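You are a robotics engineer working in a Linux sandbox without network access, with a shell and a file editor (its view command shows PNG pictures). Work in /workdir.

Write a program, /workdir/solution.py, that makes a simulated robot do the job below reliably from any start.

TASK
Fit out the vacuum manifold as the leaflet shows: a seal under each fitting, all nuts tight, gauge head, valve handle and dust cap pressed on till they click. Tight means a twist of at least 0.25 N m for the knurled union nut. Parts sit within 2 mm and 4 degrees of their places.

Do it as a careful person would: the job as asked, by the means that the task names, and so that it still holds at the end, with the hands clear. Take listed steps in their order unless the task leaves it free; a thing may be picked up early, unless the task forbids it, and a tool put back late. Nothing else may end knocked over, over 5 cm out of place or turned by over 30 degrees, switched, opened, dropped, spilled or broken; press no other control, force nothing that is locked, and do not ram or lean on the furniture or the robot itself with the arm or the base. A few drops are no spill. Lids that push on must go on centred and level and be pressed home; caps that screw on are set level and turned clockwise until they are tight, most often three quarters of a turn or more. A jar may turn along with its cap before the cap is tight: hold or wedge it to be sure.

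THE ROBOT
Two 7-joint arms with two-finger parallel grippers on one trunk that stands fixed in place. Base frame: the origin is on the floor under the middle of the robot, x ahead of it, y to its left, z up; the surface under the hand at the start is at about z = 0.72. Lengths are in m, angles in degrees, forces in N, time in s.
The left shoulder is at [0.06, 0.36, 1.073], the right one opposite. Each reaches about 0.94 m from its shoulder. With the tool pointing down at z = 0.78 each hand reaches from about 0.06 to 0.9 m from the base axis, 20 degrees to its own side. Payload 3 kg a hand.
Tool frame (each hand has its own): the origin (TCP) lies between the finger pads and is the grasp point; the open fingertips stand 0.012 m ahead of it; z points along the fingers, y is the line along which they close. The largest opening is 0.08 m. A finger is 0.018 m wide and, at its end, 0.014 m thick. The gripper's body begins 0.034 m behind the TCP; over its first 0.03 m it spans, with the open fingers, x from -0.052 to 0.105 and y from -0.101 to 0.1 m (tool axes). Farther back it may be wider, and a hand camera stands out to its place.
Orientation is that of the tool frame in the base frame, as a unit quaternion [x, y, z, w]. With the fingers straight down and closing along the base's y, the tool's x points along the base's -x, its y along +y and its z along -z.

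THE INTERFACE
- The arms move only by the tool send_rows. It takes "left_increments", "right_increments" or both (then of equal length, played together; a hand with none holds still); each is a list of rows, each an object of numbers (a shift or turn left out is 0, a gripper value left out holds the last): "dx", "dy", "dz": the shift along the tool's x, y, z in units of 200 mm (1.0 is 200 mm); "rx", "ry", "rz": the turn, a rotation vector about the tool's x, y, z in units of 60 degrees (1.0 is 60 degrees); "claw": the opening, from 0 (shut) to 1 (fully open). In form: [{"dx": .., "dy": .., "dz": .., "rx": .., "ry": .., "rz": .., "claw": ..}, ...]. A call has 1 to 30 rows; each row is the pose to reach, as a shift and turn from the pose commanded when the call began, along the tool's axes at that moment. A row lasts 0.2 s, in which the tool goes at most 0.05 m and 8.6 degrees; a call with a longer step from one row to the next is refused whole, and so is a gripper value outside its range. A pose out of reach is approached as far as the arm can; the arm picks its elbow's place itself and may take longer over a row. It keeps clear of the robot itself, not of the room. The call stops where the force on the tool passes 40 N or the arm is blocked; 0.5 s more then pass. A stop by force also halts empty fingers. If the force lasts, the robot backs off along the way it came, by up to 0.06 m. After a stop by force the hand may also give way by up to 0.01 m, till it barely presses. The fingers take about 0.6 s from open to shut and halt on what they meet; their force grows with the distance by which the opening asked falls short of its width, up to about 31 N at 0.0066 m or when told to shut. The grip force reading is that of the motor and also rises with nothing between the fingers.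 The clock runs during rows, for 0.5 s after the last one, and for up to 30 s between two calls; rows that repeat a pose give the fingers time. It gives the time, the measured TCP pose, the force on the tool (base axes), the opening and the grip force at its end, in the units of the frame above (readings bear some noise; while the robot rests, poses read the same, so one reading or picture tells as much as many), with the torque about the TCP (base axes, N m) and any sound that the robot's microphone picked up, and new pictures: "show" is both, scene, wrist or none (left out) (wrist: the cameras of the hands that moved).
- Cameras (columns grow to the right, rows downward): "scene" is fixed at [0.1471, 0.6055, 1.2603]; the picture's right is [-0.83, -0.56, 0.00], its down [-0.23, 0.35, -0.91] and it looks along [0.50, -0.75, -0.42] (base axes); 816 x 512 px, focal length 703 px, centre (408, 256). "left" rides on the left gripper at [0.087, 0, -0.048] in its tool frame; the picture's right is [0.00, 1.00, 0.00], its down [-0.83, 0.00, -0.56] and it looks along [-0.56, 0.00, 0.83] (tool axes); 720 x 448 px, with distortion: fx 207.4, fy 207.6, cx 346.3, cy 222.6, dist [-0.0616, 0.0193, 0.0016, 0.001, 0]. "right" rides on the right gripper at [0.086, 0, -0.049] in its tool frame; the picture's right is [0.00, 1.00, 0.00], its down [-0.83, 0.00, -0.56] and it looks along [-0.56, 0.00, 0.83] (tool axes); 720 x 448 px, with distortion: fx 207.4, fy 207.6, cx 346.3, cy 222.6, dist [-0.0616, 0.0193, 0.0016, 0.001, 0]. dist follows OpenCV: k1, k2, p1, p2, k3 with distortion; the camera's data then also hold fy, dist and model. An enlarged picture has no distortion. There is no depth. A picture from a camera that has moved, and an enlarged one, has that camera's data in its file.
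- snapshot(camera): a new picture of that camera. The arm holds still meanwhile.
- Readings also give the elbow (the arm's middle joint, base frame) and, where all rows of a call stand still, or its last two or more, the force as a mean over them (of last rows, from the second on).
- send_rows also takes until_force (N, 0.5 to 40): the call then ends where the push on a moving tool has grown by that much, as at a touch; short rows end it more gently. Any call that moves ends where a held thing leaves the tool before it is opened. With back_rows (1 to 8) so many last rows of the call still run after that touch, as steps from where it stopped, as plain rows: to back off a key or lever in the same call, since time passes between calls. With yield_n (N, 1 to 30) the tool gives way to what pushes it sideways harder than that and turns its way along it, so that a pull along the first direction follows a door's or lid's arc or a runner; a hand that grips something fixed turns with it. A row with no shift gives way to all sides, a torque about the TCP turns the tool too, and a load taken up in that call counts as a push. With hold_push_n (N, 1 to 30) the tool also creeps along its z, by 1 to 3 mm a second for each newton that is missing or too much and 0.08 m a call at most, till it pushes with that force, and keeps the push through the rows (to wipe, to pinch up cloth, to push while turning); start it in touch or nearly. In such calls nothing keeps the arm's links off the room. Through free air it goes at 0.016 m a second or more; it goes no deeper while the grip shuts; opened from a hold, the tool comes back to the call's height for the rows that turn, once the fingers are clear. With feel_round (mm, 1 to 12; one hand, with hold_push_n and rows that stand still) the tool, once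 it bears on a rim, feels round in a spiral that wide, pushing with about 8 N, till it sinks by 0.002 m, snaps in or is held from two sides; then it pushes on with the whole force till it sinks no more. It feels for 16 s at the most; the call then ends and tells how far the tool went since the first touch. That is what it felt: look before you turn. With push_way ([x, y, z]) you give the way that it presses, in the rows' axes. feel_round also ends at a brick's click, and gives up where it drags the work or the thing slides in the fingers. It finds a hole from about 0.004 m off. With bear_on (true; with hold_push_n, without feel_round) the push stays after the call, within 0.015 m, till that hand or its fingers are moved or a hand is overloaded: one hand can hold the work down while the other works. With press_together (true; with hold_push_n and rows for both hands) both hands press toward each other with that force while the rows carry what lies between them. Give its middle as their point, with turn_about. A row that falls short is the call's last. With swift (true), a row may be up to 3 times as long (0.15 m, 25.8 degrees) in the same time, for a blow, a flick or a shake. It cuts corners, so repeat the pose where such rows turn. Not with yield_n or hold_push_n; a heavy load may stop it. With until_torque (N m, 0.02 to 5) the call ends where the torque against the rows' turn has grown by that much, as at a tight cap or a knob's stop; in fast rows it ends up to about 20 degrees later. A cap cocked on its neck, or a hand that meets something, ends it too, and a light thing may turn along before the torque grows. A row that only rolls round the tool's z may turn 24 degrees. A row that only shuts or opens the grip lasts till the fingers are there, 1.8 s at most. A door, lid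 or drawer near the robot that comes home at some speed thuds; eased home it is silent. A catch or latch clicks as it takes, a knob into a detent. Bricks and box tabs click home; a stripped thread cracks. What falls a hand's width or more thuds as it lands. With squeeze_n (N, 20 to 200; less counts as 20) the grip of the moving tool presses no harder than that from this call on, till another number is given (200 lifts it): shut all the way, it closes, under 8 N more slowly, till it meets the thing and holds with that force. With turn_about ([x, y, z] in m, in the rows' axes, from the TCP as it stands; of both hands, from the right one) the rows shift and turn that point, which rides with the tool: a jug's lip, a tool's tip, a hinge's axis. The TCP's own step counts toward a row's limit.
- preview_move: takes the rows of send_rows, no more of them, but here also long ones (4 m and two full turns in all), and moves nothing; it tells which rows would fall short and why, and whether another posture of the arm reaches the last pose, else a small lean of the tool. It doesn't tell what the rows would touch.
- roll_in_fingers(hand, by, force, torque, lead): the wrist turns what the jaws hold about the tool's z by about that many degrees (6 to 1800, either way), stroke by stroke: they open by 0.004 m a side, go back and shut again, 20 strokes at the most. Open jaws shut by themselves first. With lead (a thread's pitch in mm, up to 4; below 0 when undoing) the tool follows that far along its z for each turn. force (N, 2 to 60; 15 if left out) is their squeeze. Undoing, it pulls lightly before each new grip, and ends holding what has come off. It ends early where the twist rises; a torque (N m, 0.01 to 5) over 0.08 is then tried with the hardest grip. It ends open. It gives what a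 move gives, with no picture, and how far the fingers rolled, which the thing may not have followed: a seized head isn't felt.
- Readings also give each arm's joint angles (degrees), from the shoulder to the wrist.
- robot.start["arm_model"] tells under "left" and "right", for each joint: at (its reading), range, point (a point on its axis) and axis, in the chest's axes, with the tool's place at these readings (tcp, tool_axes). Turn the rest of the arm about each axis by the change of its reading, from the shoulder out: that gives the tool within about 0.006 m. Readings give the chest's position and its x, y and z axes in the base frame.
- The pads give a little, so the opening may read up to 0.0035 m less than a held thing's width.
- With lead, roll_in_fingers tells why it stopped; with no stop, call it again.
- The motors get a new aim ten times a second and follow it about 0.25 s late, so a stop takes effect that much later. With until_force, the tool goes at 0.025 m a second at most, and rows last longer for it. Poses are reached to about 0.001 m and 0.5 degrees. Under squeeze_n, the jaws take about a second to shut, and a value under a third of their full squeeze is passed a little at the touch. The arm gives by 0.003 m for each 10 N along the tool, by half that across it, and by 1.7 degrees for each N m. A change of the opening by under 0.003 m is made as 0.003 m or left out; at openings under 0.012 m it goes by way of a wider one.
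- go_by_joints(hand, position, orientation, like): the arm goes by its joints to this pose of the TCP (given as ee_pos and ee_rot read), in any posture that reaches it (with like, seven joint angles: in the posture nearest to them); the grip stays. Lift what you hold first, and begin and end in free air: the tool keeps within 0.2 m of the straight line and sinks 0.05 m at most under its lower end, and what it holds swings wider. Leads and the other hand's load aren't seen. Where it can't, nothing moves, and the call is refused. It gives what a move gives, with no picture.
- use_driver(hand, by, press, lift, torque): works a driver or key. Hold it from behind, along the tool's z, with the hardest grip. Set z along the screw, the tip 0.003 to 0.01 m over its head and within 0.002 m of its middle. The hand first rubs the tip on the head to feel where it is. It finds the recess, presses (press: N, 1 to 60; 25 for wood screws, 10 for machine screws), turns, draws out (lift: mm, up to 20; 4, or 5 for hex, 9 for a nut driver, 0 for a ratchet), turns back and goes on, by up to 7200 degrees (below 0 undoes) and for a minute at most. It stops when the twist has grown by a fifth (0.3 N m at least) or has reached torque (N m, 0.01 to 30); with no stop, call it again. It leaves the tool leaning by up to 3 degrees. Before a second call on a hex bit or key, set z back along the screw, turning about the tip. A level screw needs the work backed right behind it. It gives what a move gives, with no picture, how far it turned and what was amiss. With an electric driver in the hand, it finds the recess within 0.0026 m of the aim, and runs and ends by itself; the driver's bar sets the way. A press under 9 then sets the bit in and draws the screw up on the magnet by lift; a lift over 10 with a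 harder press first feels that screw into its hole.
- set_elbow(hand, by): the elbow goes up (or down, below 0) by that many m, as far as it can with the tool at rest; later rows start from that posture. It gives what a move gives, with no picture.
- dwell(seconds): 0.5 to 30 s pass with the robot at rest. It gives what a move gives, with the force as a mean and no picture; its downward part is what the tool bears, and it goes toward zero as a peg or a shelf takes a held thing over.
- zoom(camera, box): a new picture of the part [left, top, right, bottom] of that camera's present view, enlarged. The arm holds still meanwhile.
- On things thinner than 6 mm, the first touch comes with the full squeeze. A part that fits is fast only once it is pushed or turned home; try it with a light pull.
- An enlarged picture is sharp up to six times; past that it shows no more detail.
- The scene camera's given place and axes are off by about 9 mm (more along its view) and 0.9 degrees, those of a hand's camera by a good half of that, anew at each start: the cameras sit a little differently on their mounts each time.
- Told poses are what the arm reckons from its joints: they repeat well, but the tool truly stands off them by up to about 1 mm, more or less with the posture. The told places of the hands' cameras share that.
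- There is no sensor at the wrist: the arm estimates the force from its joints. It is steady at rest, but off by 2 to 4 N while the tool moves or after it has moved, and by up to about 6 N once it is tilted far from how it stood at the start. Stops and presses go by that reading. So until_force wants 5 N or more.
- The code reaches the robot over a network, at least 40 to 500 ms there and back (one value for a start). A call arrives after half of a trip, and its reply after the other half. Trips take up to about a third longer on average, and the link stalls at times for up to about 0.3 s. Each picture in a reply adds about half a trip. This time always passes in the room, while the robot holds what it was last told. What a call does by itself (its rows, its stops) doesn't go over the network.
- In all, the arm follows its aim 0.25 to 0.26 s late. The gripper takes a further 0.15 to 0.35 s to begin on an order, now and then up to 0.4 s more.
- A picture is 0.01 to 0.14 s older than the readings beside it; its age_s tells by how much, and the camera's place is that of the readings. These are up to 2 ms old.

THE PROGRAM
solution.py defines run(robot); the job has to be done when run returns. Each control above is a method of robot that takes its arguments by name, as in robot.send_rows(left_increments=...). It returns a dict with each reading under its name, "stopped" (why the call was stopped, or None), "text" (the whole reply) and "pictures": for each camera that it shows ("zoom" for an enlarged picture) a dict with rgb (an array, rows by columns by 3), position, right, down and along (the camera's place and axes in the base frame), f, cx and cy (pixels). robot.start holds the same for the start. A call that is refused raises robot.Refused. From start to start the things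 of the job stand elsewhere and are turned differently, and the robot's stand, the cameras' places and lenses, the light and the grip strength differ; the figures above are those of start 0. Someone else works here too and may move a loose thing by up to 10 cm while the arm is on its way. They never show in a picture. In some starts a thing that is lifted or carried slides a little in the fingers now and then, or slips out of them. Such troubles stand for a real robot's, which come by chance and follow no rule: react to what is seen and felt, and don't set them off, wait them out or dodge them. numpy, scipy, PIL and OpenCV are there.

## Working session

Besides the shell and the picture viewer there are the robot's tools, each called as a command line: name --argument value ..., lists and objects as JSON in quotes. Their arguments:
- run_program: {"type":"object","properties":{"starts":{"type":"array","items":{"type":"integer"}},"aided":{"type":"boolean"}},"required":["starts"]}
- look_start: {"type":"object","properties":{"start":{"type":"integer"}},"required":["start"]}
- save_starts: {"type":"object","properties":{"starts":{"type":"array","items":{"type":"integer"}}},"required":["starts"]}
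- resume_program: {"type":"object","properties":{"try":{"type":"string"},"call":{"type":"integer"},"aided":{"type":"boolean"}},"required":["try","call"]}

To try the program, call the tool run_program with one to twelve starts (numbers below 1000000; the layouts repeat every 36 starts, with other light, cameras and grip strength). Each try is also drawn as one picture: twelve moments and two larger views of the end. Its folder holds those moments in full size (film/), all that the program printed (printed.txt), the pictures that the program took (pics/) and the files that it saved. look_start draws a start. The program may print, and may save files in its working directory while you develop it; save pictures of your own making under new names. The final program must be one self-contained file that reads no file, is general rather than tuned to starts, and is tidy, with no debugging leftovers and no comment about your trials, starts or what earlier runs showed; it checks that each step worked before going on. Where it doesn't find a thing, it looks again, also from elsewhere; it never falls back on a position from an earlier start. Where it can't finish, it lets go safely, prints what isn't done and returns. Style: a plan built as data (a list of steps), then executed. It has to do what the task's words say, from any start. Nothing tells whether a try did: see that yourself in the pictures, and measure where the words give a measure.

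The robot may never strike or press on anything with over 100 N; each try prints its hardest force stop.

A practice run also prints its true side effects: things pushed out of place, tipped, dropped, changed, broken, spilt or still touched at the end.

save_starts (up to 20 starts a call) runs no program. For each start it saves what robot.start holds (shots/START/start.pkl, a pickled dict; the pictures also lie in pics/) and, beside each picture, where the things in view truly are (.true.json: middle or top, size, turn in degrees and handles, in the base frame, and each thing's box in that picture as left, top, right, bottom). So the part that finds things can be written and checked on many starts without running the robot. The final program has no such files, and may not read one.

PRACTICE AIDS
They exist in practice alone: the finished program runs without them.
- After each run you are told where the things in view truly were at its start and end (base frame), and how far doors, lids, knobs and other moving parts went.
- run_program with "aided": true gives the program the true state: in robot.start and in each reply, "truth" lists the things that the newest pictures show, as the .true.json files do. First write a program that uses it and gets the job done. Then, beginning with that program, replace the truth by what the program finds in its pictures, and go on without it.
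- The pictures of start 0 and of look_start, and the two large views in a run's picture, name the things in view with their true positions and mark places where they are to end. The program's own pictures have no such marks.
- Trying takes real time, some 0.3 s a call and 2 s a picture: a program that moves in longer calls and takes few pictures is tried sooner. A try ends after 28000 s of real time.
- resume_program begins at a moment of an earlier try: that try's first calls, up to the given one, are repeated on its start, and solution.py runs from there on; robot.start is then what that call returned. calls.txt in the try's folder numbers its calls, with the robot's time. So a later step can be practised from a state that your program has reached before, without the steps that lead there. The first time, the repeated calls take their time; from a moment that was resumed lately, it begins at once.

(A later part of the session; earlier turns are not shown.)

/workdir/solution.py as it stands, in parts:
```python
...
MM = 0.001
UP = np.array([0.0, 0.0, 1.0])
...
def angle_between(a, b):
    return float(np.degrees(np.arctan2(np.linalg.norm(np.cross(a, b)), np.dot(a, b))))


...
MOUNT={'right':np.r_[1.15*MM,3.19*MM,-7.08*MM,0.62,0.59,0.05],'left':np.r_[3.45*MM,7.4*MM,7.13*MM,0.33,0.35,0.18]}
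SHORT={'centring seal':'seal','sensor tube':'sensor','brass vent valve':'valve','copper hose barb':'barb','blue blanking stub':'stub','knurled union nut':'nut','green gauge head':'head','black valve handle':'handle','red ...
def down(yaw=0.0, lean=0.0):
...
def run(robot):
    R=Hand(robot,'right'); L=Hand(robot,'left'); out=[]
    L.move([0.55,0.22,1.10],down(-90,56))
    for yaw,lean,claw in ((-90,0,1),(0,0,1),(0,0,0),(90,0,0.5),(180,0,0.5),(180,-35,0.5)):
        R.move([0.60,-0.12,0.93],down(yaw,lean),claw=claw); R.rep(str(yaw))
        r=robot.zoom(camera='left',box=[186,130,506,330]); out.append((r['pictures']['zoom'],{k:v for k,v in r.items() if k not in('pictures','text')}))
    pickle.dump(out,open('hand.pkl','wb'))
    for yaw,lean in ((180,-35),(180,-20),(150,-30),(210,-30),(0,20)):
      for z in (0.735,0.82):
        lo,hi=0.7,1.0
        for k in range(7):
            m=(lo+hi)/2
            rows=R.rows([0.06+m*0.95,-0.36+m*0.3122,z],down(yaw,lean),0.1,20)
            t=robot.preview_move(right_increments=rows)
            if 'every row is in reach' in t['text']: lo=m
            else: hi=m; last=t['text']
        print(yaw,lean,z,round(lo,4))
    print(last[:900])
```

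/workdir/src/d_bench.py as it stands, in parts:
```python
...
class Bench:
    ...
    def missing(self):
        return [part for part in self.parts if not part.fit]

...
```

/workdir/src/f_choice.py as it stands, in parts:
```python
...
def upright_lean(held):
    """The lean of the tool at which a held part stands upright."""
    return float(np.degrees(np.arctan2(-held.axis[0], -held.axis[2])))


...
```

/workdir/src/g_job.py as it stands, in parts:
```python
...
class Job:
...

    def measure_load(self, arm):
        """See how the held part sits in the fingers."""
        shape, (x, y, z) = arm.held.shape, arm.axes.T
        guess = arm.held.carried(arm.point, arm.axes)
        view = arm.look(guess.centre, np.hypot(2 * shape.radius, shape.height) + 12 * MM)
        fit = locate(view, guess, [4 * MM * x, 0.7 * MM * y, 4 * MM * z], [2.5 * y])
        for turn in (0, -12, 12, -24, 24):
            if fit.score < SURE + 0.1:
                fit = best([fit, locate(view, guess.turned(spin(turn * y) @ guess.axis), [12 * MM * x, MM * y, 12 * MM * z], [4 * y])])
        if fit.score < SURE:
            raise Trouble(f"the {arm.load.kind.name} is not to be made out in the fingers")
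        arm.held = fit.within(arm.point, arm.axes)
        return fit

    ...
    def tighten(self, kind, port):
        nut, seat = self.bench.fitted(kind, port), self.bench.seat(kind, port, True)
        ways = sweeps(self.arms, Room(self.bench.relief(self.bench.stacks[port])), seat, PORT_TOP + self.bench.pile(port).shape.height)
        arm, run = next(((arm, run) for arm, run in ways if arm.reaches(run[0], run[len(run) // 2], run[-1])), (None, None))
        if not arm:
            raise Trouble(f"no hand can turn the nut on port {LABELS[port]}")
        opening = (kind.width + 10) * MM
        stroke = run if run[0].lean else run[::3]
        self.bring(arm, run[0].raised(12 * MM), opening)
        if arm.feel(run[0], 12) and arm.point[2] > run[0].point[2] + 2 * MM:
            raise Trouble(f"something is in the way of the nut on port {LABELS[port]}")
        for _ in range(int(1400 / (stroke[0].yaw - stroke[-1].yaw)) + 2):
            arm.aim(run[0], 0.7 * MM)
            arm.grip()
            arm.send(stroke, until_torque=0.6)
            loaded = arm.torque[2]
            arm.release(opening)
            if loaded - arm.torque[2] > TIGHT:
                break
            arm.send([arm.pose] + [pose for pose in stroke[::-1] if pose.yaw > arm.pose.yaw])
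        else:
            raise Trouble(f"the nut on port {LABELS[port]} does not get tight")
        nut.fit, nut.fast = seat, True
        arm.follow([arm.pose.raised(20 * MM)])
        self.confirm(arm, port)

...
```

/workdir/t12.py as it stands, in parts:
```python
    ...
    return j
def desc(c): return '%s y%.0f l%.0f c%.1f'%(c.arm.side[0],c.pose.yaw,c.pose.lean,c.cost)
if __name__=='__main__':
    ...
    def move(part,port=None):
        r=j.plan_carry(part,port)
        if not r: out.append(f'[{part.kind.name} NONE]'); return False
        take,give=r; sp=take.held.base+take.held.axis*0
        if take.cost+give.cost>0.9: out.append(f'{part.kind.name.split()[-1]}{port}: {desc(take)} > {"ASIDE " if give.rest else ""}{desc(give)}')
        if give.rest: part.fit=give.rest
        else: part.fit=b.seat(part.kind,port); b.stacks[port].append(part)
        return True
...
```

```bash
cd /workdir; cat > dev/trace.py <<'EOF'


# ======== DEV TRACE
import time as _time, traceback as _tb
np.set_printoptions(precision=1, suppress=True, linewidth=200)
_SHORT={'centring seal':SEAL,'sensor tube':SENSOR,'brass vent valve':VALVE,'copper hose barb':BARB,'blue blanking stub':STUB,'knurled union nut':NUT,'green gauge head':HEAD,'black valve handle':HANDLE,'red dust cap':CAP}
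_S=dict(t=0,truth=[],fits=[],pic=0,call=0)
def _log(*a): print('%6.1f'%_S['t'],*a,flush=True)
class _Robot:
    def __init__(s,r): s.r=r; s.start=r.start; s.Refused=r.Refused
    def __getattr__(s,n):
        def f(**k):
            r=getattr(s.r,n)(**k); _S['call']+=1
            if 'time' in r and r['time']: _S['t']=r['time']
            if n=='zoom':
                _S['pic']+=1; t=r.get('truth') or []
                _S['truth']=t.get('things',t) if isinstance(t,dict) else t
            if n=='preview_move' and 'every row is in reach' not in r['text']: _log('  preview:',r['text'][:260].replace('\n',' '))
            _S['r']=r
            return r
        return f
def _true(kind,c):
    o=[o for o in _S['truth'] if _SHORT.get(o['name']) is kind]
    if not o: return ''
    o=min(o,key=lambda o:np.linalg.norm(np.array(o['centre'])-c))
    return 'err %s tilt %s'%((c-o['centre'])/MM,o['tilt'])
_locate=locate
def locate(*a,**k):
    f=_locate(*a,**k); _S['fits'].append(f); _S['fits']=_S['fits'][-9:]; return f
def _wrap(cls,name,after=None,before=None):
    g=getattr(cls,name)
    def f(*a,**k):
        if before: before(*a,**k)
        r=None
        try:
            r=g(*a,**k); return r
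        finally:
            if after:
                try: after(r,*a,**k)
                except Exception: _tb.print_exc()
    setattr(cls,name,f)
def _send(r,arm,poses,opening=None,**o):
    R=_S['r']; e=(arm.point-poses[-1].point)/MM
    if R.get('stopped') or R.get('heard') or 'until_torque' in o or (len(poses)==1 and opening is not None) or np.linalg.norm(e)>3:
        _log('    send',arm.side[0],'n%d'%len(poses),'z %.1f'%(arm.point[2]/MM),'yaw %.0f'%arm.pose.yaw,'e',e,'f',arm.force,'tz %.2f'%arm.torque[2],'w %.1f'%(arm.opening/MM),list(o),(R.get('stopped') or '')[:75],'HEARD '+str(R['heard']) if R.get('heard') else '')
_wrap(Arm,'send',_send)
def _d(c): return '%s y%.0f l%.0f c%.1f'%(c.arm.side[0],c.pose.yaw,c.pose.lean,c.cost)
_wrap(Job,'plan_carry',lambda r,j,p,port=None:_log(' carry',p.kind.name,p.fit.base/MM,'ax',p.fit.axis,(_d(r[0])+' > '+('ASIDE ' if r[1].rest else '')+_d(r[1])+' held %s'%(r[0].held.centre/MM)) if r else 'NONE','call',_S['call']))
_wrap(Job,'inspect',lambda r,j,a,p:_log('  inspect #%d'%_S['pic'],['%.2f'%f.score for f in _S['fits'][-2:]],p.fit and (p.fit.base/MM,round(angle_between(p.fit.axis,UP))),_true(p.kind,_S['fits'][-2].centre)))
def _ml(r,j,a):
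    f=r or _S['fits'][-1]; _log('  load #%d %.2f sh %.2f'%(_S['pic'],f.score,f.share),'moved',(a.held.centre-_S['h0'].centre)/MM,'turn %.1f'%(upright_lean(a.held)-upright_lean(_S['h0'])),_true(a.load.kind,f.centre))
_wrap(Job,'measure_load',_ml,lambda j,a:_S.update(h0=a.held))
_wrap(Job,'line_up',lambda r,j,a,port,*x:_log('  pile #%d %.2f sh %.2f'%(_S['pic'],_S['fits'][-1].score,_S['fits'][-1].share),(_S['fits'][-1].base-j.bench.ports[port])/MM,r and 'seat z %.1f'%(r.pose.point[2]/MM)))
def _cf(r,j,a,port):
    f=_S['fits'][-1]; _log('  confirm #%d %.2f sh %.2f'%(_S['pic'],f.score,f.share),(f.centre-_S['c0'].fit0.centre)/MM,'tilt %.1f'%angle_between(f.axis,UP),_true(_S['c0'].kind,f.centre))
def _cf0(j,a,port): p=j.bench.stacks[port][-1]; p.fit0=p.fit; _S['c0']=p
_wrap(Job,'confirm',_cf,_cf0)
_wrap(Job,'survey',lambda r,j:_log(' survey',j.bench and (j.bench.ports[[0,3]]/MM).ravel(),[a.camera.mount*[1e3,1e3,1e3,10,10,10] for a in j.arms],'missing',j.bench and [p.kind.name for p in j.bench.missing()],'cpu %.0f'%_time.process_time()))
_wrap(Job,'search',lambda r,j:_log(' searched; missing',[p.kind.name for p in j.bench.missing()],'pic',_S['pic']))
_wrap(Step,'do',None,lambda s,j:_log('STEP',s.text,'call',_S['call']))
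_run=run
def run(robot):
    _run(_Robot(robot)); _log('END cpu %.0f'%_time.process_time())
EOF
cat > mk.sh <<'EOF'
#!/bin/sh
cd /workdir; cat src/*.py > solution.py; for f in "$@"; do cat dev/$f.py >> solution.py; done; python3 -m py_compile solution.py
EOF
chmod +x mk.sh; ./mk.sh trace
```

```text
(no output)
```

run_program --starts '[5,0]' --aided true

```text
start 5: the program ran to its end; ended at 1534 s after 1107 calls; force stops 0; side effects: none; picture: runs/017_start5/film.png
truly, at the start (base frame, m): centring seal middle [0.648, 0.144, 0.726], turned 135.0 degrees; sensor tube middle [0.488, -0.211, 0.747], turned -28.0 degrees; centring seal middle [0.582, 0.12, 0.726], turned -95.0 degrees; brass vent valve middle [0.547, -0.228, 0.744], turned 36.0 degrees; centring seal middle [0.578, 0.064, 0.726], turned 102.0 degrees; copper hose barb middle [0.601, -0.144, 0.747], turned 163.0 degrees; centring seal middle [0.758, 0.174, 0.726], turned -90.0 degrees; blue blanking stub middle [0.511, -0.143, 0.737], turned -175.0 degrees; knurled union nut middle [0.359, -0.098, 0.731], turned -67.0 degrees; knurled union nut middle [0.599, -0.394, 0.731], turned 20.0 degrees; knurled union nut middle [0.42, -0.209, 0.731], turned -12.0 degrees; knurled union nut middle [0.436, -0.503, 0.731], turned 73.0 degrees; green gauge head middle [0.761, -0.467, 0.742], turned -62.0 degrees; black valve handle middle [0.666, 0.064, 0.727], turned 5.0 degrees; red dust cap middle [0.554, -0.044, 0.73], turned 107.0 degrees; black grooved roller middle [0.555, 0.302, 0.74], turned -90.0 degrees
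truly, at the end (base frame, m): centring seal middle [0.675, -0.111, 0.798], turned 133.0 degrees; sensor tube middle [0.676, -0.033, 0.827], turned 63.0 degrees; centring seal middle [0.676, -0.189, 0.798], turned 5.0 degrees; brass vent valve middle [0.675, -0.111, 0.824], turned -50.0 degrees; centring seal middle [0.675, -0.266, 0.798], turned 110.0 degrees; copper hose barb middle [0.676, -0.189, 0.827], turned 83.0 degrees; centring seal middle [0.676, -0.033, 0.798], turned 102.0 degrees; blue blanking stub middle [0.676, -0.266, 0.817], turned -175.0 degrees; knurled union nut middle [0.675, -0.033, 0.799], turned 32.0 degrees; knurled union nut middle [0.675, -0.189, 0.799], turned 143.0 degrees; knurled union nut middle [0.675, -0.111, 0.799], turned 96.0 degrees; knurled union nut middle [0.675, -0.267, 0.799], turned -66.0 degrees; green gauge head middle [0.532, 0.043, 0.742], turned -81.0 degrees; black valve handle middle [0.666, 0.064, 0.727], turned 5.0 degrees; red dust cap middle [0.554, -0.044, 0.73], turned 107.0 degrees; black grooved roller middle [0.555, 0.47, 0.74], turned -90.0 degrees
 []  
1467.7   confirm #153 0.77 sh 1.00 [ 0.5 -0.1  2.6] tilt 0.3 err [-1.1  0.8  0.5] tilt 0
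Trying to set the gauge head on port GAUGE: the gauge head sits askew on port GAUGE.
1467.7 STEP set the gauge head on port GAUGE call 1050
1467.7  carry gauge head [675.  -32.3 845.1] ax [-0.  0.  1.] l y-20 l0 c0.1 > l y-20 l-0 c0.1 held [0.  0.  6.6] call 1051
1471.1   inspect #154 ['0.80', '0.80'] (array([674.8, -32.3, 845.1]), 0) err [-1.2  0.8  0.5] tilt 0
1483.2     send l n1 z 874.7 yaw -20 e [0.1 0.  0.6] f [ 1.7  0.9 -0.3] tz 0.30 w 36.9 []  
1486.3   load #155 0.38 sh 0.83 moved [ 0.3  0.7 -0.2] turn -0.2 err [-1.4  0.6  0.4] tilt 1
1486.3   pile #156 0.49 sh 0.88 [-0.6  0.1  0. ] seat z 871.9
1494.1     send l n8 z 877.2 yaw -20 e [0.8 0.4 9.3] f [ 4.8 -0.1 -4.6] tz 0.20 w 36.9 ['until_force'] stopped in row 7 (left hand): the force on the tool changed by as much as w 
1495.0   load #157 0.40 sh 0.82 moved [-0.4 -0.1 -0.9] turn 0.0 err [-1.1  1.3 -0.1] tilt 1
1495.0   pile #158 0.49 sh 0.86 [-0.7  0.2  0. ] seat z 871.0
1503.0     send l n8 z 874.4 yaw -20 e [1.5 0.3 7.4] f [3.9 0.  1.4] tz -0.09 w 36.9 ['until_force'] stopped in row 8 (left hand): the force on the tool changed by as much as w 
1504.0   load #159 0.38 sh 0.82 moved [ 0.  -0.1  0.8] turn -0.1 err [-0.4  1.1  0.2] tilt 1
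1504.0   pile #160 0.48 sh 0.84 [-0.6  0.2  0. ] seat z 871.9
1512.0     send l n8 z 875.3 yaw -20 e [ 1.3 -0.1  7.4] f [ 2.4  0.  -0.4] tz 0.04 w 36.9 ['until_force'] stopped in row 8 (left hand): the force on the tool changed by as much as w 
1512.9   load #161 0.46 sh 0.81 moved [-0.1  0.  -1.1] turn -0.1 err [-0.7  1.1  0.4] tilt 1
1512.9   pile #162 0.49 sh 0.86 [-0.6  0.3  0. ] seat z 870.8
1517.7     send l n8 z 874.3 yaw -20 e [ 1.3 -0.1  7.5] f [1.1 0.5 0.4] tz 0.08 w 36.9 ['until_force'] stopped in row 8 (left hand): the force on the tool changed by as much as w 
Trying to set the gauge head on port GAUGE: the gauge head does not go onto port GAUGE.
1525.8     send l n14 z 749.5 yaw -0 e [ 0.7 -1.   7.2] f [ 1.1 -0.4  1. ] tz 0.04 w 36.9 ['until_force'] stopped in row 12 (left hand): the force on the tool changed by as much as  
1527.2     send l n1 z 749.5 yaw -0 e [0. 0. 0.] f [ 1.3 -0.4  0.9] tz 0.03 w 48.0 []  
Not done: set the gauge head on port GAUGE; press home the gauge head on port GAUGE; set the valve handle on port VENT; press home the valve handle on port VENT; set the dust cap on port PUMP; press home the dust cap on port PUMP.
1533.8 END cpu 92

start 0: the program ran to its end; ended at 1505 s after 1045 calls; force stops 0; side effects: none; picture: runs/017_start0/film.png
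truly, at the start (base frame, m): centring seal middle [0.75, 0.109, 0.726], turned -126.0 degrees; sensor tube middle [0.672, 0.01, 0.747], turned -148.0 degrees; centring seal middle [0.754, 0.24, 0.726], turned -31.0 degrees; brass vent valve middle [0.786, -0.401, 0.744], turned -115.0 degrees; centring seal middle [0.842, 0.157, 0.726], turned -38.0 degrees; copper hose barb middle [0.808, 0.065, 0.747], turned -21.0 degrees; centring seal middle [0.667, -0.057, 0.726], turned 20.0 degrees; blue blanking stub middle [0.657, -0.145, 0.737], turned -22.0 degrees; knurled union nut middle [0.631, 0.084, 0.731], turned 172.0 degrees; knurled union nut middle [0.607, -0.375, 0.731], turned 98.0 degrees; knurled union nut middle [0.891, -0.489, 0.731], turned -152.0 degrees; knurled union nut middle [0.656, -0.251, 0.731], turned 33.0 degrees; green gauge head middle [0.548, -0.238, 0.742], turned 153.0 degrees; black valve handle middle [0.596, -0.014, 0.727], turned -157.0 degrees; red dust cap middle [0.462, -0.085, 0.73], turned 134.0 degrees; black grooved roller middle [0.655, 0.302, 0.74], turned -90.0 degrees
truly, at the end (base frame, m): centring seal middle [0.776, -0.267, 0.798], turned -104.0 degrees; sensor tube middle [0.775, -0.033, 0.827], turned -103.0 degrees; centring seal middle [0.775, -0.033, 0.798], turned -11.0 degrees; brass vent valve middle [0.775, -0.112, 0.824], turned -110.0 degrees; centring seal middle [0.775, -0.189, 0.798], turned 22.0 degrees; copper hose barb middle [0.775, -0.189, 0.827], turned -98.0 degrees; centring seal middle [0.775, -0.111, 0.798], turned -13.0 degrees; blue blanking stub middle [0.776, -0.267, 0.817], turned -23.0 degrees; knurled union nut middle [0.775, -0.033, 0.799], turned -90.0 degrees; knurled union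 nut middle [0.775, -0.189, 0.799], turned -151.0 degrees; knurled union nut middle [0.775, -0.267, 0.799], turned 29.0 degrees; knurled union nut middle [0.775, -0.111, 0.799], turned 178.0 degrees; green gauge head middle [0.775, -0.033, 0.867], turned 34.0 degrees; black valve handle middle [0.596, -0.014, 0.727], turned -157.0 degrees; red dust cap middle [0.462, -0.085, 0.73], turned 134.0 degrees; black grooved roller middle [0.655, 0.47, 0.74], turned -90.0 degrees
ed by as much as  
1446.3     send r n1 z 877.4 yaw 0 e [-0.2  0.8  0.1] f [-0.2 -3.3  2.7] tz 0.00 w 47.9 []  
1447.2   confirm #126 0.78 sh 1.00 [ 0.2 -0.4  2.5] tilt 0.6 err [ 0.  -0.1  0.4] tilt 1
Trying to set the gauge head on port GAUGE: the gauge head sits askew on port GAUGE.
1447.2 STEP set the gauge head on port GAUGE call 993
1447.2  carry gauge head [775.  -32.8 845. ] ax [ 0. -0.  1.] r y0 l0 c0.0 > r y0 l-0 c0.0 held [ 0.   0.  14.6] call 994
1450.7   inspect #127 ['0.75', '0.79'] (array([775.1, -32.6, 845. ]), 1) err [0.1 0.1 0.4] tilt 1
1461.9     send r n1 z 882.2 yaw 0 e [-0.3  0.6  0.2] f [ 0.2 -0.2  1.4] tz -0.11 w 37.0 []  
1465.2   load #128 0.70 sh 0.86 moved [ 0.4 -0.6 -0.7] turn 0.0 err [-0.4  0.1  0.4] tilt 0
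1465.2   pile #129 0.59 sh 0.85 [-0.3 -0.1  0. ] seat z 879.0
1470.2     send r n8 z 882.3 yaw 0 e [0.2 0.1 7.3] f [-1.3 -1.3  0.8] tz 0.19 w 37.0 ['until_force'] stopped in row 8 (right hand): the force on the tool changed by as much as  
1471.2   load #130 0.70 sh 0.86 moved [-0.2  0.1 -0.5] turn -0.0 err [-0.1  0.2  0.9] tilt 0
1471.2   pile #131 0.60 sh 0.85 [-0.4 -0.1  0. ] seat z 878.5
1479.5     send r n8 z 882.0 yaw -0 e [0.4 0.1 7.5] f [ 0.6 -0.5  1.7] tz 0.08 w 37.0 ['until_force'] stopped in row 8 (right hand): the force on the tool changed by as much as  
1480.6   load #132 0.73 sh 0.87 moved [-0.1  0.   0.9] turn 0.1 err [0.4 0.6 0.1] tilt 0
1480.6   pile #133 0.62 sh 0.81 [-0.2  0.1  0. ] seat z 879.4
1488.3     send r n8 z 884.3 yaw 0 e [ 0.4 -0.1  8.9] f [-1.2 -0.1 -2.1] tz 0.05 w 37.0 ['until_force'] stopped in row 7 (right hand): the force on the tool changed by as much as  
1489.4   load #134 0.71 sh 0.87 moved [ 0.4 -0.3  0.2] turn 0.0 err [-0.8 -0.   0.8] tilt 0
1489.4   pile #135 0.59 sh 0.84 [-0.5  0.   0. ] seat z 879.6
1495.6     send r n8 z 881.8 yaw 0 e [ 0.3 -0.1  6.2] f [-0.3 -1.6  1.4] tz 0.16 w 37.0 ['until_force'] stopped in row 8 (right hand): the force on the tool changed by as much as  
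1497.0     send r n1 z 881.9 yaw 0 e [-0.2  0.8  0.1] f [-1.8 -2.4  0.8] tz 0.16 w 47.9 []  
1497.9   confirm #136 0.78 sh 1.00 [ 0.3 -0.2  2.7] tilt 0.2 err [0.2 0.2 0.6] tilt 0
Trying to set the gauge head on port GAUGE: the gauge head sits askew on port GAUGE.
Not done: set the gauge head on port GAUGE; press home the gauge head on port GAUGE; set the valve handle on port VENT; press home the valve handle on port VENT; set the dust cap on port PUMP; press home the dust cap on port PUMP.
1504.8 END cpu 79
```

```bash
cd /workdir; cut -c1-200 runs/017_start0/printed.txt | sed 's/stopped in row \([0-9]*\) ([a-z]* hand): the force on the tool changed by as much as.*/TOUCH \1/' | head -150
```

```text
   0.0 STEP find the manifold and the parts call 0
  72.8  survey [ 774.9  -32.7  796.   774.4 -266.7  796. ] [array([ 2.7,  3. , -6.7,  4.6,  0.8,  0.6]), array([3.6, 8. , 7. , 6.2, 2.3, 1.3])] missing [] cpu 23
  72.8 STEP clear the way call 37
  72.8 STEP set the seal on port GAUGE call 37
 100.4  carry seal [752.5 239.7 720. ] ax [0. 0. 1.] l y-70 l-10 c0.9 > l y-190 l-10 c0.9 held [-3.  0.  9.] call 39
 105.9   inspect #18 ['0.64', '0.66'] (array([752.3, 239.5, 720. ]), 0) err [-1.7 -0.5  0. ] tilt 0
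 114.1     send l n1 z 735.3 yaw -70 e [ 0.   0.1 -0.1] f [ 1.   2.4 -0.1] tz 0.04 w 27.7 []  
 122.2   load #19 0.39 sh 0.86 moved [-0.8  0.1 -0.2] turn 0.5 err [-1.5 -0.3 -0. ] tilt 1
 122.2   pile #20 0.41 sh 0.55 [-1.  -0.6  0. ] seat z 807.2
 130.1     send l n5 z 809.6 yaw -190 e [0.1 0.1 6.4] f [-0.3  1.7 -2.9] tz -0.14 w 27.7 ['until_force'] TOUCH 5
 131.6     send l n1 z 809.5 yaw -190 e [ 0.1  0.2 -0.1] f [-0.6  2.2 -3.4] tz -0.13 w 39.9 []  
 132.6   confirm #21 0.64 sh 1.00 [-1.4 -0.4 -0.6] tilt 0.4 err [-1.5 -0.1 -0.6] tilt 0
 132.6 STEP set the seal on port VENT call 63
 132.6   preview: left hand would fall short: row 1 (row 1: the arm is stretched; short by 0.005 m and 3.0 degrees; another posture of the arm reaches the last pose)
 132.6  carry seal [840.7 156.3 720. ] ax [0. 0. 1.] l y10 l10 c0.6 > ASIDE l y-10 l10 c1.9 held [3. 0. 9.] call 65
 142.3   inspect #22 ['0.44', '0.59'] (array([841.1, 156.5, 719.5]), 0) err [-1.6 -0.6  0. ] tilt 0
 146.9     send l n1 z 734.2 yaw 10 e [-0.1  0.4 -0.6] f [-1.6  2.   0.6] tz 0.22 w 28.7 []  
 157.2     send l n14 z 734.2 yaw -10 e [-0.1  0.3  4.8] f [-0.5  1.9 -1.3] tz 0.10 w 28.7 ['until_force'] TOUCH 14
 158.7     send l n1 z 734.1 yaw -10 e [-0.4  0.4 -0.1] f [ 0.2  2.7 -1.2] tz 0.02 w 39.6 []  
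 159.7 STEP set the seal on port VENT call 77
 159.7  carry seal [749. 108. 720.] ax [0. 0. 1.] l y-20 l0 c0.0 > ASIDE l y-10 l0 c1.6 held [0. 0. 9.] call 78
 165.7   inspect #23 ['0.54', '0.67'] (array([748.9, 108.2, 720. ]), 0) err [-1.1 -0.8  0. ] tilt 0
 174.3     send l n1 z 734.4 yaw -20 e [-0.1  0.4 -0.6] f [1.1 0.3 0.4] tz 0.08 w 27.7 []  
 184.0     send l n14 z 734.3 yaw -11 e [-0.5  0.6  5.3] f [-0.5  1.4  0.8] tz -0.05 w 27.7 ['until_force'] TOUCH 14
 185.5     send l n1 z 734.3 yaw -11 e [0. 0. 0.] f [-0.6  1.5  0.7] tz -0.05 w 39.6 []  
 186.6 STEP set the seal on port VENT call 94
 194.0  carry seal [665.9 -57.8 720. ] ax [0. 0. 1.] r y30 l0 c0.1 > r y0 l-0 c0.0 held [-3.  0.  9.] call 97
 199.5   inspect #24 ['0.70', '0.71'] (array([666.6, -56.4, 720. ]), 0) err [-0.4  0.6  0. ] tilt 0
 204.2     send r n1 z 735.0 yaw 30 e [ 0.6 -0.3  0. ] f [ 0.8 -0.4  1.3] tz 0.06 w 28.7 []  
 208.7   load #25 0.48 sh 0.88 moved [-0.3 -0.3  0.6] turn 0.2 err [-0.4 -0.2 -0.5] tilt 1
 208.7   pile #26 0.49 sh 0.75 [-0.1 -0.2  0. ] seat z 807.6
 214.2     send r n5 z 808.6 yaw -0 e [ 0.5 -0.   5. ] f [0.6 0.  2.6] tz 0.12 w 28.4 ['until_force'] TOUCH 5
 215.7     send r n1 z 808.6 yaw -0 e [0. 0. 0.] f [0.3 0.2 2.3] tz 0.12 w 39.6 []  
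 216.6   confirm #27 0.67 sh 1.00 [ 0.8 -0.1 -0. ] tilt 0.2 err [ 0.5  0.3 -0. ] tilt 0
 216.6 STEP set the seal on port PUMP call 114
 216.6  carry seal [ 570. -105.  720.] ax [0. 0. 1.] r y0 l0 c0.0 > r y0 l-0 c0.0 held [0. 0. 9.] call 115
 220.6   inspect #28 ['0.69', '0.69'] (array([ 570.2, -104.3,  720. ]), 0) err [-0.8 -0.3  0. ] tilt 0
 225.2     send r n1 z 734.6 yaw 0 e [-0.1 -0.1 -0.4] f [0.1 0.9 0.6] tz 0.02 w 28.7 []  
 231.4   load #29 0.50 sh 0.87 moved [ 0.5 -0.6  0.1] turn 0.4 err [-0.1 -0.4 -0. ] tilt 0
 231.4   pile #30 0.52 sh 0.73 [ 0.2 -0.3  0. ] seat z 806.7
 238.5     send r n5 z 808.7 yaw -0 e [-0.3 -0.   6. ] f [-1.2 -0.8  1.6] tz 0.06 w 28.1 ['until_force'] TOUCH 5
 239.9     send r n1 z 808.7 yaw -0 e [ 0.1 -0.1  0. ] f [-1.7 -1.8  1.7] tz -0.02 w 39.9 []  
 240.9   confirm #31 0.68 sh 1.00 [ 0.  -0.1 -0.3] tilt 0.2 err [-0.4  0.2 -0.3] tilt 0
 240.9 STEP set the seal on port SPARE call 135
 240.9  carry seal [ 500. -160.  720.] ax [0. 0. 1.] r y0 l0 c0.0 > r y0 l-0 c0.0 held [0. 0. 9.] call 136
 246.1   inspect #32 ['0.68', '0.72'] (array([ 499.9, -159.2,  720. ]), 0) err [-0.1 -0.2  0. ] tilt 0
 249.8     send r n1 z 735.1 yaw 0 e [ 0.6 -0.2  0.1] f [ 1.  -0.4  2. ] tz 0.05 w 28.4 []  
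 256.5   load #33 0.40 sh 0.87 moved [-0.2 -0.4 -0. ] turn -0.4 err [-0.4 -0.1 -0.5] tilt 2
 256.5   pile #34 0.54 sh 0.74 [ 0.5 -0.5  0. ] seat z 807.1
 263.2     send r n5 z 808.6 yaw -0 e [0.2 0.  5.5] f [ 0.3 -0.1  1.7] tz 0.02 w 28.1 ['until_force'] TOUCH 5
 264.5     send r n1 z 808.5 yaw -0 e [ 0.   0.  -0.1] f [0.2 0.5 2.1] tz 0.00 w 39.9 []  
 265.6   confirm #35 0.70 sh 1.00 [ 1.  -0.4 -0.1] tilt 0.2 err [ 0.5 -0.1 -0.1] tilt 0
 265.6 STEP set the sensor tube on port GAUGE call 155
 265.6  carry sensor tube [672.2  10.1 720. ] ax [0. 0. 1.] r y0 l0 c0.0 > r y0 l-0 c0.0 held [0. 0. 3.] call 156
 269.7   inspect #36 ['0.60', '0.66'] (array([671.2,  10.5, 720. ]), 0) err [-0.8  0.5  0. ] tilt 0
 275.7     send r n1 z 750.0 yaw 0 e [-0.3 -0.3  0. ] f [0.7 0.2 1.7] tz 0.03 w 18.2 []  
 280.1   load #37 0.38 sh 0.71 moved [ 0.9 -0.6 14.7] turn -1.6 err [-1.8  0.   0.7] tilt 1
 280.1   pile #38 0.40 sh 0.52 [-0.3 -0.2  0. ] seat z 844.7
 287.9     send r n5 z 845.9 yaw 0 e [0.7 0.6 5.2] f [ 0.1 -0.3  1. ] tz -0.02 w 17.8 ['until_force'] TOUCH 5
 289.0     send r n1 z 846.0 yaw 0 e [-0.9 -0.4  0.1] f [ 0.  -0.4  0.8] tz 0.01 w 29.0 []  
 289.9   confirm #39 0.64 sh 0.87 [-0.4  0.5 -0.5] tilt 0.3 err [-0.5 -0.1 -0.5] tilt 0
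 289.9 STEP set the vent valve on port VENT call 175
 289.9  carry vent valve [ 785.9 -400.6  720. ] ax [0. 0. 1.] r y-20 l0 c0.0 > r y0 l-0 c0.0 held [0. 0. 2.] call 176
 295.6   inspect #40 ['0.62', '0.65'] (array([ 785.8, -400.6,  720. ]), 0) err [-0.2  0.4  0. ] tilt 0
 302.4     send r n1 z 745.4 yaw -20 e [-0.1 -0.1 -0.6] f [ 0.  -0.2  1.1] tz 0.04 w 18.5 []  
 310.4   load #41 0.64 sh 0.69 moved [ 0.4 -0.2  0.4] turn -0.1 err [-0.1 -0.   0.3] tilt 0
 310.4   pile #42 0.33 sh 0.89 [-0.1 -0.3  0. ] seat z 825.8
 317.6     send r n5 z 825.6 yaw 0 e [ 0.7 -0.   3.8] f [-1.5  0.8  5.7] tz 0.02 w 18.5 ['until_force']  
 319.1     send r n1 z 825.6 yaw 0 e [ 0.7 -0.   3.8] f [0.4 1.3 0.6] tz 0.01 w 28.4 []  
 320.0   confirm #43 0.70 sh 0.81 [ 1.5 -0.4 -0.4] tilt 0.3 err [ 0.2 -0.1 -0.4] tilt 0
 320.0 STEP set the hose barb on port PUMP call 198
 330.0  carry hose barb [806.5  64.3 720. ] ax [0. 0. 1.] l y-60 l10 c0.6 > ASIDE l y-10 l10 c1.9 held [-1.4  0.  -4.9] call 201
 335.8   inspect #44 ['0.46', '0.56'] (array([806.5,  65. , 720. ]), 0) err [-1.5  0.   0. ] tilt 0
 347.1     send l n1 z 741.9 yaw -60 e [ 0.1  0.5 -0.1] f [-1.   1.9  0.6] tz -0.08 w 18.2 []  
 356.6     send l n14 z 742.1 yaw -10 e [-0.3  0.1  6.1] f [-0.6  1.5  0.9] tz -0.04 w 18.2 ['until_force'] TOUCH 14
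 358.0     send l n1 z 742.1 yaw -10 e [0. 0. 0.] f [-0.3  1.4  0.4] tz -0.04 w 29.0 []  
 358.9 STEP set the hose barb on port PUMP call 217
 366.0     send l n25 z 1052.0 yaw 0 e [-2.5 -1.7  2. ] f [-1.3  1.1  0.4] tz -0.06 w 29.0 []  
 366.0  carry hose barb [ 570. -105.  720.] ax [0. 0. 1.] r y0 l0 c0.0 > r y0 l-0 c0.0 held [ 0.  0. -5.] call 220
 370.9   inspect #45 ['0.63', '0.69'] (array([ 569.5, -104.6,  720. ]), 0) err [-0.5  0.4  0. ] tilt 0
 376.4     send r n1 z 742.2 yaw 0 e [0.3 0.1 0.2] f [ 0.7 -0.4  2.1] tz 0.05 w 17.8 []  
 382.5   load #46 0.63 sh 0.57 moved [-0.5 -0.3  0.1] turn 0.3 err [ 0.4 -0.2 -0.2] tilt 0
 382.5   pile #47 0.46 sh 0.93 [ 0.3 -0.1  0. ] seat z 822.3
 389.6     send r n5 z 822.3 yaw 0 e [ 0.7 -0.4  4. ] f [-1.6 -2.4  5.3] tz 0.10 w 18.2 ['until_force']  
 391.4     send r n1 z 822.3 yaw 0 e [ 0.7 -0.4  4. ] f [-0.1 -2.   0.7] tz 0.10 w 29.0 []  
 392.5   confirm #48 0.69 sh 0.88 [ 1.2 -0.8 -0.1] tilt 0.2 err [-0.3 -0.4 -0.1] tilt 0
 392.5 STEP set the blanking stub on port SPARE call 239
 392.5  carry blanking stub [ 655.7 -145.9  720. ] ax [0. 0. 1.] r y0 l0 c0.0 > r y0 l-0 c0.0 held [ 0.  0. 10.] call 240
 396.9   inspect #49 ['0.48', '0.59'] (array([ 656.4, -145. ,  720. ]), 0) err [-0.6  0.   0. ] tilt 0
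 404.7     send r n1 z 746.8 yaw 0 e [-0.1  0.1 -0.2] f [ 0.3 -1.1  0.9] tz 0.07 w 18.2 []  
 410.7   load #50 0.62 sh 0.72 moved [ 0.6 -0.3  0.3] turn 0.3 err [-0.6 -0.2  0.5] tilt 0
 410.7   pile #51 0.35 sh 0.87 [ 0.6 -0.6  0. ] seat z 827.1
 418.0     send r n5 z 826.7 yaw 0 e [0.8 0.1 3.6] f [-1.5 -0.5  1.4] tz 0.13 w 18.2 ['until_force'] TOUCH 5
 419.4     send r n1 z 826.7 yaw 0 e [0. 0. 0.] f [-1.5 -0.6  1.1] tz 0.14 w 29.4 []  
 420.5   confirm #52 0.70 sh 0.75 [ 1.5 -0.6  0.2] tilt 0.6 err [-0.  -0.2  0.2] tilt 0
 420.5 STEP set the union nut on port GAUGE call 264
 420.5  carry union nut [629.8  82.9 720. ] ax [0. 0. 1.] r y0 l0 c0.0 > r y0 l-0 c0.0 held [ 0.   0.  16.6] call 265
 426.1   inspect #53 ['0.60', '0.63'] (array([630.9,  83.9, 720. ]), 0) err [-0.1 -0.1  0.4] tilt 0
 434.6     send r n1 z 749.0 yaw 0 e [ 0.  -0.1  1. ] f [-1.8 -1.2  3.8] tz -0.01 w 44.6 []  
 441.1   load #54 0.60 sh 0.92 moved [ 0.3 -0.2 -0.8] turn 0.3 err [-0.7  0.6  0.8] tilt 0
 441.1   pile #55 0.49 sh 0.84 [-0.6  1.   0. ] seat z 821.5
 459.3     send r n7 z 822.5 yaw 0 e [ 0.2 -1.   5. ] f [-0.5 -0.4  0.7] tz 0.18 w 44.6 ['until_force'] TOUCH 7
 460.4     send r n1 z 822.3 yaw 0 e [ 0.3  1.5 -0.2] f [-0.1 -0.4  1.7] tz -0.01 w 55.4 []  
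 461.3   confirm #56 0.64 sh 0.76 [-0.5  0.   0.1] tilt 0.2 err [-0.7  0.4  0.8] tilt 0
 461.3 STEP tighten the union nut on port GAUGE call 296
 475.9     send r n1 z 820.0 yaw 204 e [0.2 0.4 0.5] f [3.5 2.  7.6] tz 0.04 w 45.2 []  
 479.7     send r n15 z 819.7 yaw -48 e [0.3 0.4 0.2] f [ 4.  -1.4  5.7] tz -0.01 w 45.2 ['until_torque']  
 481.7     send r n1 z 819.9 yaw -48 e [0.2 0.4 0.4] f [-0.7 -0.8  1.5] tz -0.11 w 55.1 []  
 491.2     send r n1 z 820.3 yaw 204 e [0.3 0.2 0.8] f [-6.   1.3 13.7] tz 0.03 w 43.9 []  
 494.9     send r n15 z 820.0 yaw -48 e [0.1 0.2 0.5] f [-1.3  2.7 11.4] tz 0.12 w 43.9 ['until_torque']  
 497.1     send r n1 z 820.2 yaw -48 e [ 0.  -0.1  0.7] f [1.5 0.4 3.3] tz -0.01 w 55.8 []  
 506.4     send r n1 z 820.6 yaw 204 e [0.2 0.2 1.1] f [ 4.1 -3.4 17.7] tz -0.20 w 44.9 []  
 512.1     send r n15 z 820.2 yaw -48 e [-0.1  0.4  0.7] f [ 1.9 -4.9 17.3] tz -0.04 w 44.9 ['until_torque']  
 514.1     send r n1 z 820.3 yaw -48 e [-0.2  0.4  0.8] f [-0.5 -1.3  1.6] tz -0.12 w 55.8 []  
 518.2     send r n15 z 820.1 yaw 204 e [-1.5  3.3  0.6] f [-0.8 -1.1 14.7] tz -0.03 w 55.8 []  
 523.6     send r n1 z 820.3 yaw 204 e [0.4 0.1 0.8] f [-7.7  7.8 20.1] tz -0.02 w 44.6 []  
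 528.5     send r n15 z 819.9 yaw -26 e [ 2.3 -0.8  0.4] f [-2.2  1.4  2.6] tz -0.36 w 43.6 ['until_torque'] stopped in row 15 (right hand): the torque grew by the amount asked; the co 
 529.9     send r n1 z 819.6 yaw -26 e [ 0.1 -0.1 -0.3] f [ 0.4 -0.4  2.9] tz -0.04 w 55.4 []  
Trying to tighten the union nut on port GAUGE: row 2 steps farther than a row can; nothing moved.
 529.9 STEP tighten the union nut on port GAUGE call 330
 543.1     send r n1 z 819.9 yaw 204 e [0.1 0.2 0.4] f [-0.1 -0.5  4.7] tz 0.21 w 44.6 []  
 548.6     send r n15 z 819.8 yaw -48 e [-0.4  0.7  0.3] f [0.6 0.4 2.9] tz -0.08 w 44.6 ['until_torque']  
 549.9     send r n1 z 819.8 yaw -48 e [-0.4  0.7  0.3] f [1.4 0.2 1.6] tz -0.06 w 55.8 []  
 557.5     send r n1 z 820.1 yaw 204 e [-0.1  0.3  0.6] f [ 0.7 -0.4  3.7] tz -0.09 w 43.9 []  
 558.7     send r n15 z 820.2 yaw 200 e [-0.3  0.1  0.7] f [ 0.5 -2.   2.2] tz -0.28 w 44.2 ['until_torque'] stopped in row 3 (right hand): the torque grew by the amount asked; the com 
 560.1     send r n1 z 820.1 yaw 200 e [ 0.   0.  -0.1] f [-0.5 -0.7 -0.2] tz 0.00 w 55.1 []  
 563.1     send r n1 z 820.1 yaw 204 e [0.  0.2 0.6] f [-1.4 -0.8  3.8] tz -0.14 w 44.6 []  
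 564.5     send r n15 z 819.8 yaw 187 e [0.1 0.4 0.3] f [-0.8 -1.3  1. ] tz -0.07 w 44.6 ['until_torque'] stopped in row 4 (right hand): the torque grew by the amount asked; the com 
 565.9     send r n1 z 819.8 yaw 187 e [0. 0. 0.] f [-1.4 -1.4  1. ] tz -0.02 w 55.4 []  
 569.8     send r n1 z 819.6 yaw 204 e [-0.4 -0.2  0.1] f [-0.6  0.1  4.5] tz -0.12 w 44.6 []  
 571.2     send r n15 z 820.0 yaw 189 e [-0.3 -0.   0.5] f [ 0.7 -0.2  2. ] tz -0.13 w 44.2 ['until_torque'] stopped in row 4 (right hand): the torque grew by the amount asked; the com 
 572.6     send r n1 z 820.1 yaw 189 e [-0.1  0.   0.1] f [ 0.1 -0.9  0.7] tz -0.10 w 55.1 []  
 576.6     send r n1 z 820.0 yaw 204 e [ 0.  -0.   0.5] f [ 1.1 -2.   4.5] tz -0.13 w 44.6 []  
 578.4     send r n15 z 820.0 yaw 164 e [-0.8  0.4  0.5] f [ 0.9 -1.2  2.3] tz 0.07 w 43.6 ['until_torque'] stopped in row 4 (right hand): the torque grew by the amount asked; the com 
 579.8     send r n1 z 819.9 yaw 164 e [-0.2  0.4 -0.1] f [-0.3 -0.5  1.5] tz -0.08 w 55.4 []  
 584.2     send r n1 z 819.8 yaw 204 e [-0.2 -0.   0.3] f [-0.4 -0.2  3.5] tz -0.07 w 44.6 []  
 585.6     send r n15 z 819.8 yaw 189 e [0.4 0.1 0.3] f [4.9 2.4 1.4] tz -0.17 w 44.2 ['until_torque'] stopped in row 4 (right hand): the torque grew by the amount asked; the com 
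 587.3     send r n1 z 819.8 yaw 189 e [-1.  -0.6  0. ] f [-1.   0.   2.1] tz -0.07 w 55.1 []  
 592.1     send r n1 z 819.7 yaw 204 e [-0.2 -0.1  0.2] f [-1.7 -2.2  4. ] tz 0.01 w 44.6 []  
 593.5     send r n15 z 819.7 yaw 190 e [-0.2  0.1  0.2] f [ 1.8 -0.5  2.2] tz -0.23 w 44.2 ['until_torque'] stopped in row 4 (right hand): the torque grew by the amount asked; the com 
 595.0     send r n1 z 819.7 yaw 190 e [ 0.  -0.1  0. ] f [ 1.2 -1.2  1.1] tz -0.19 w 55.1 []  
Trying to tighten the union nut on port GAUGE: the nut on port GAUGE does not get tight.
 596.1 STEP tighten the union nut on port GAUGE call 370
 602.6     send r n1 z 819.9 yaw 204 e [0.2 0.3 0.4] f [-0.6 -1.6  3.8] tz 0.12 w 44.2 []  
 608.3     send r n15 z 819.7 yaw -48 e [0.3 0.3 0.2] f [-0.4 -1.5  4.9] tz 0.34 w 43.9 ['until_torque']  
 609.7     send r n1 z 819.7 yaw -48 e [0.2 0.1 0.2] f [-1.  -0.9  1.9] tz -0.06 w 55.8 []  
 610.6   confirm #57 0.63 sh 0.75 [-0.6  0.1  0.3] tilt 0.3 err [-0.8  0.4  0.7] tilt 0
 610.6 STEP set the union nut on port VENT call 379
 610.6  carry union nut [ 656.5 -251.2  720. ] ax [0. 0. 1.] r y0 l0 c0.0 > r y30 l-0 c0.1 held [0.  0.  9.6] call 380
 615.0   inspect #58 ['0.51', '0.62'] (array([ 656.1, -250.6,  720. ]), 0) err [0.1 0.4 0.4] tilt 0
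```

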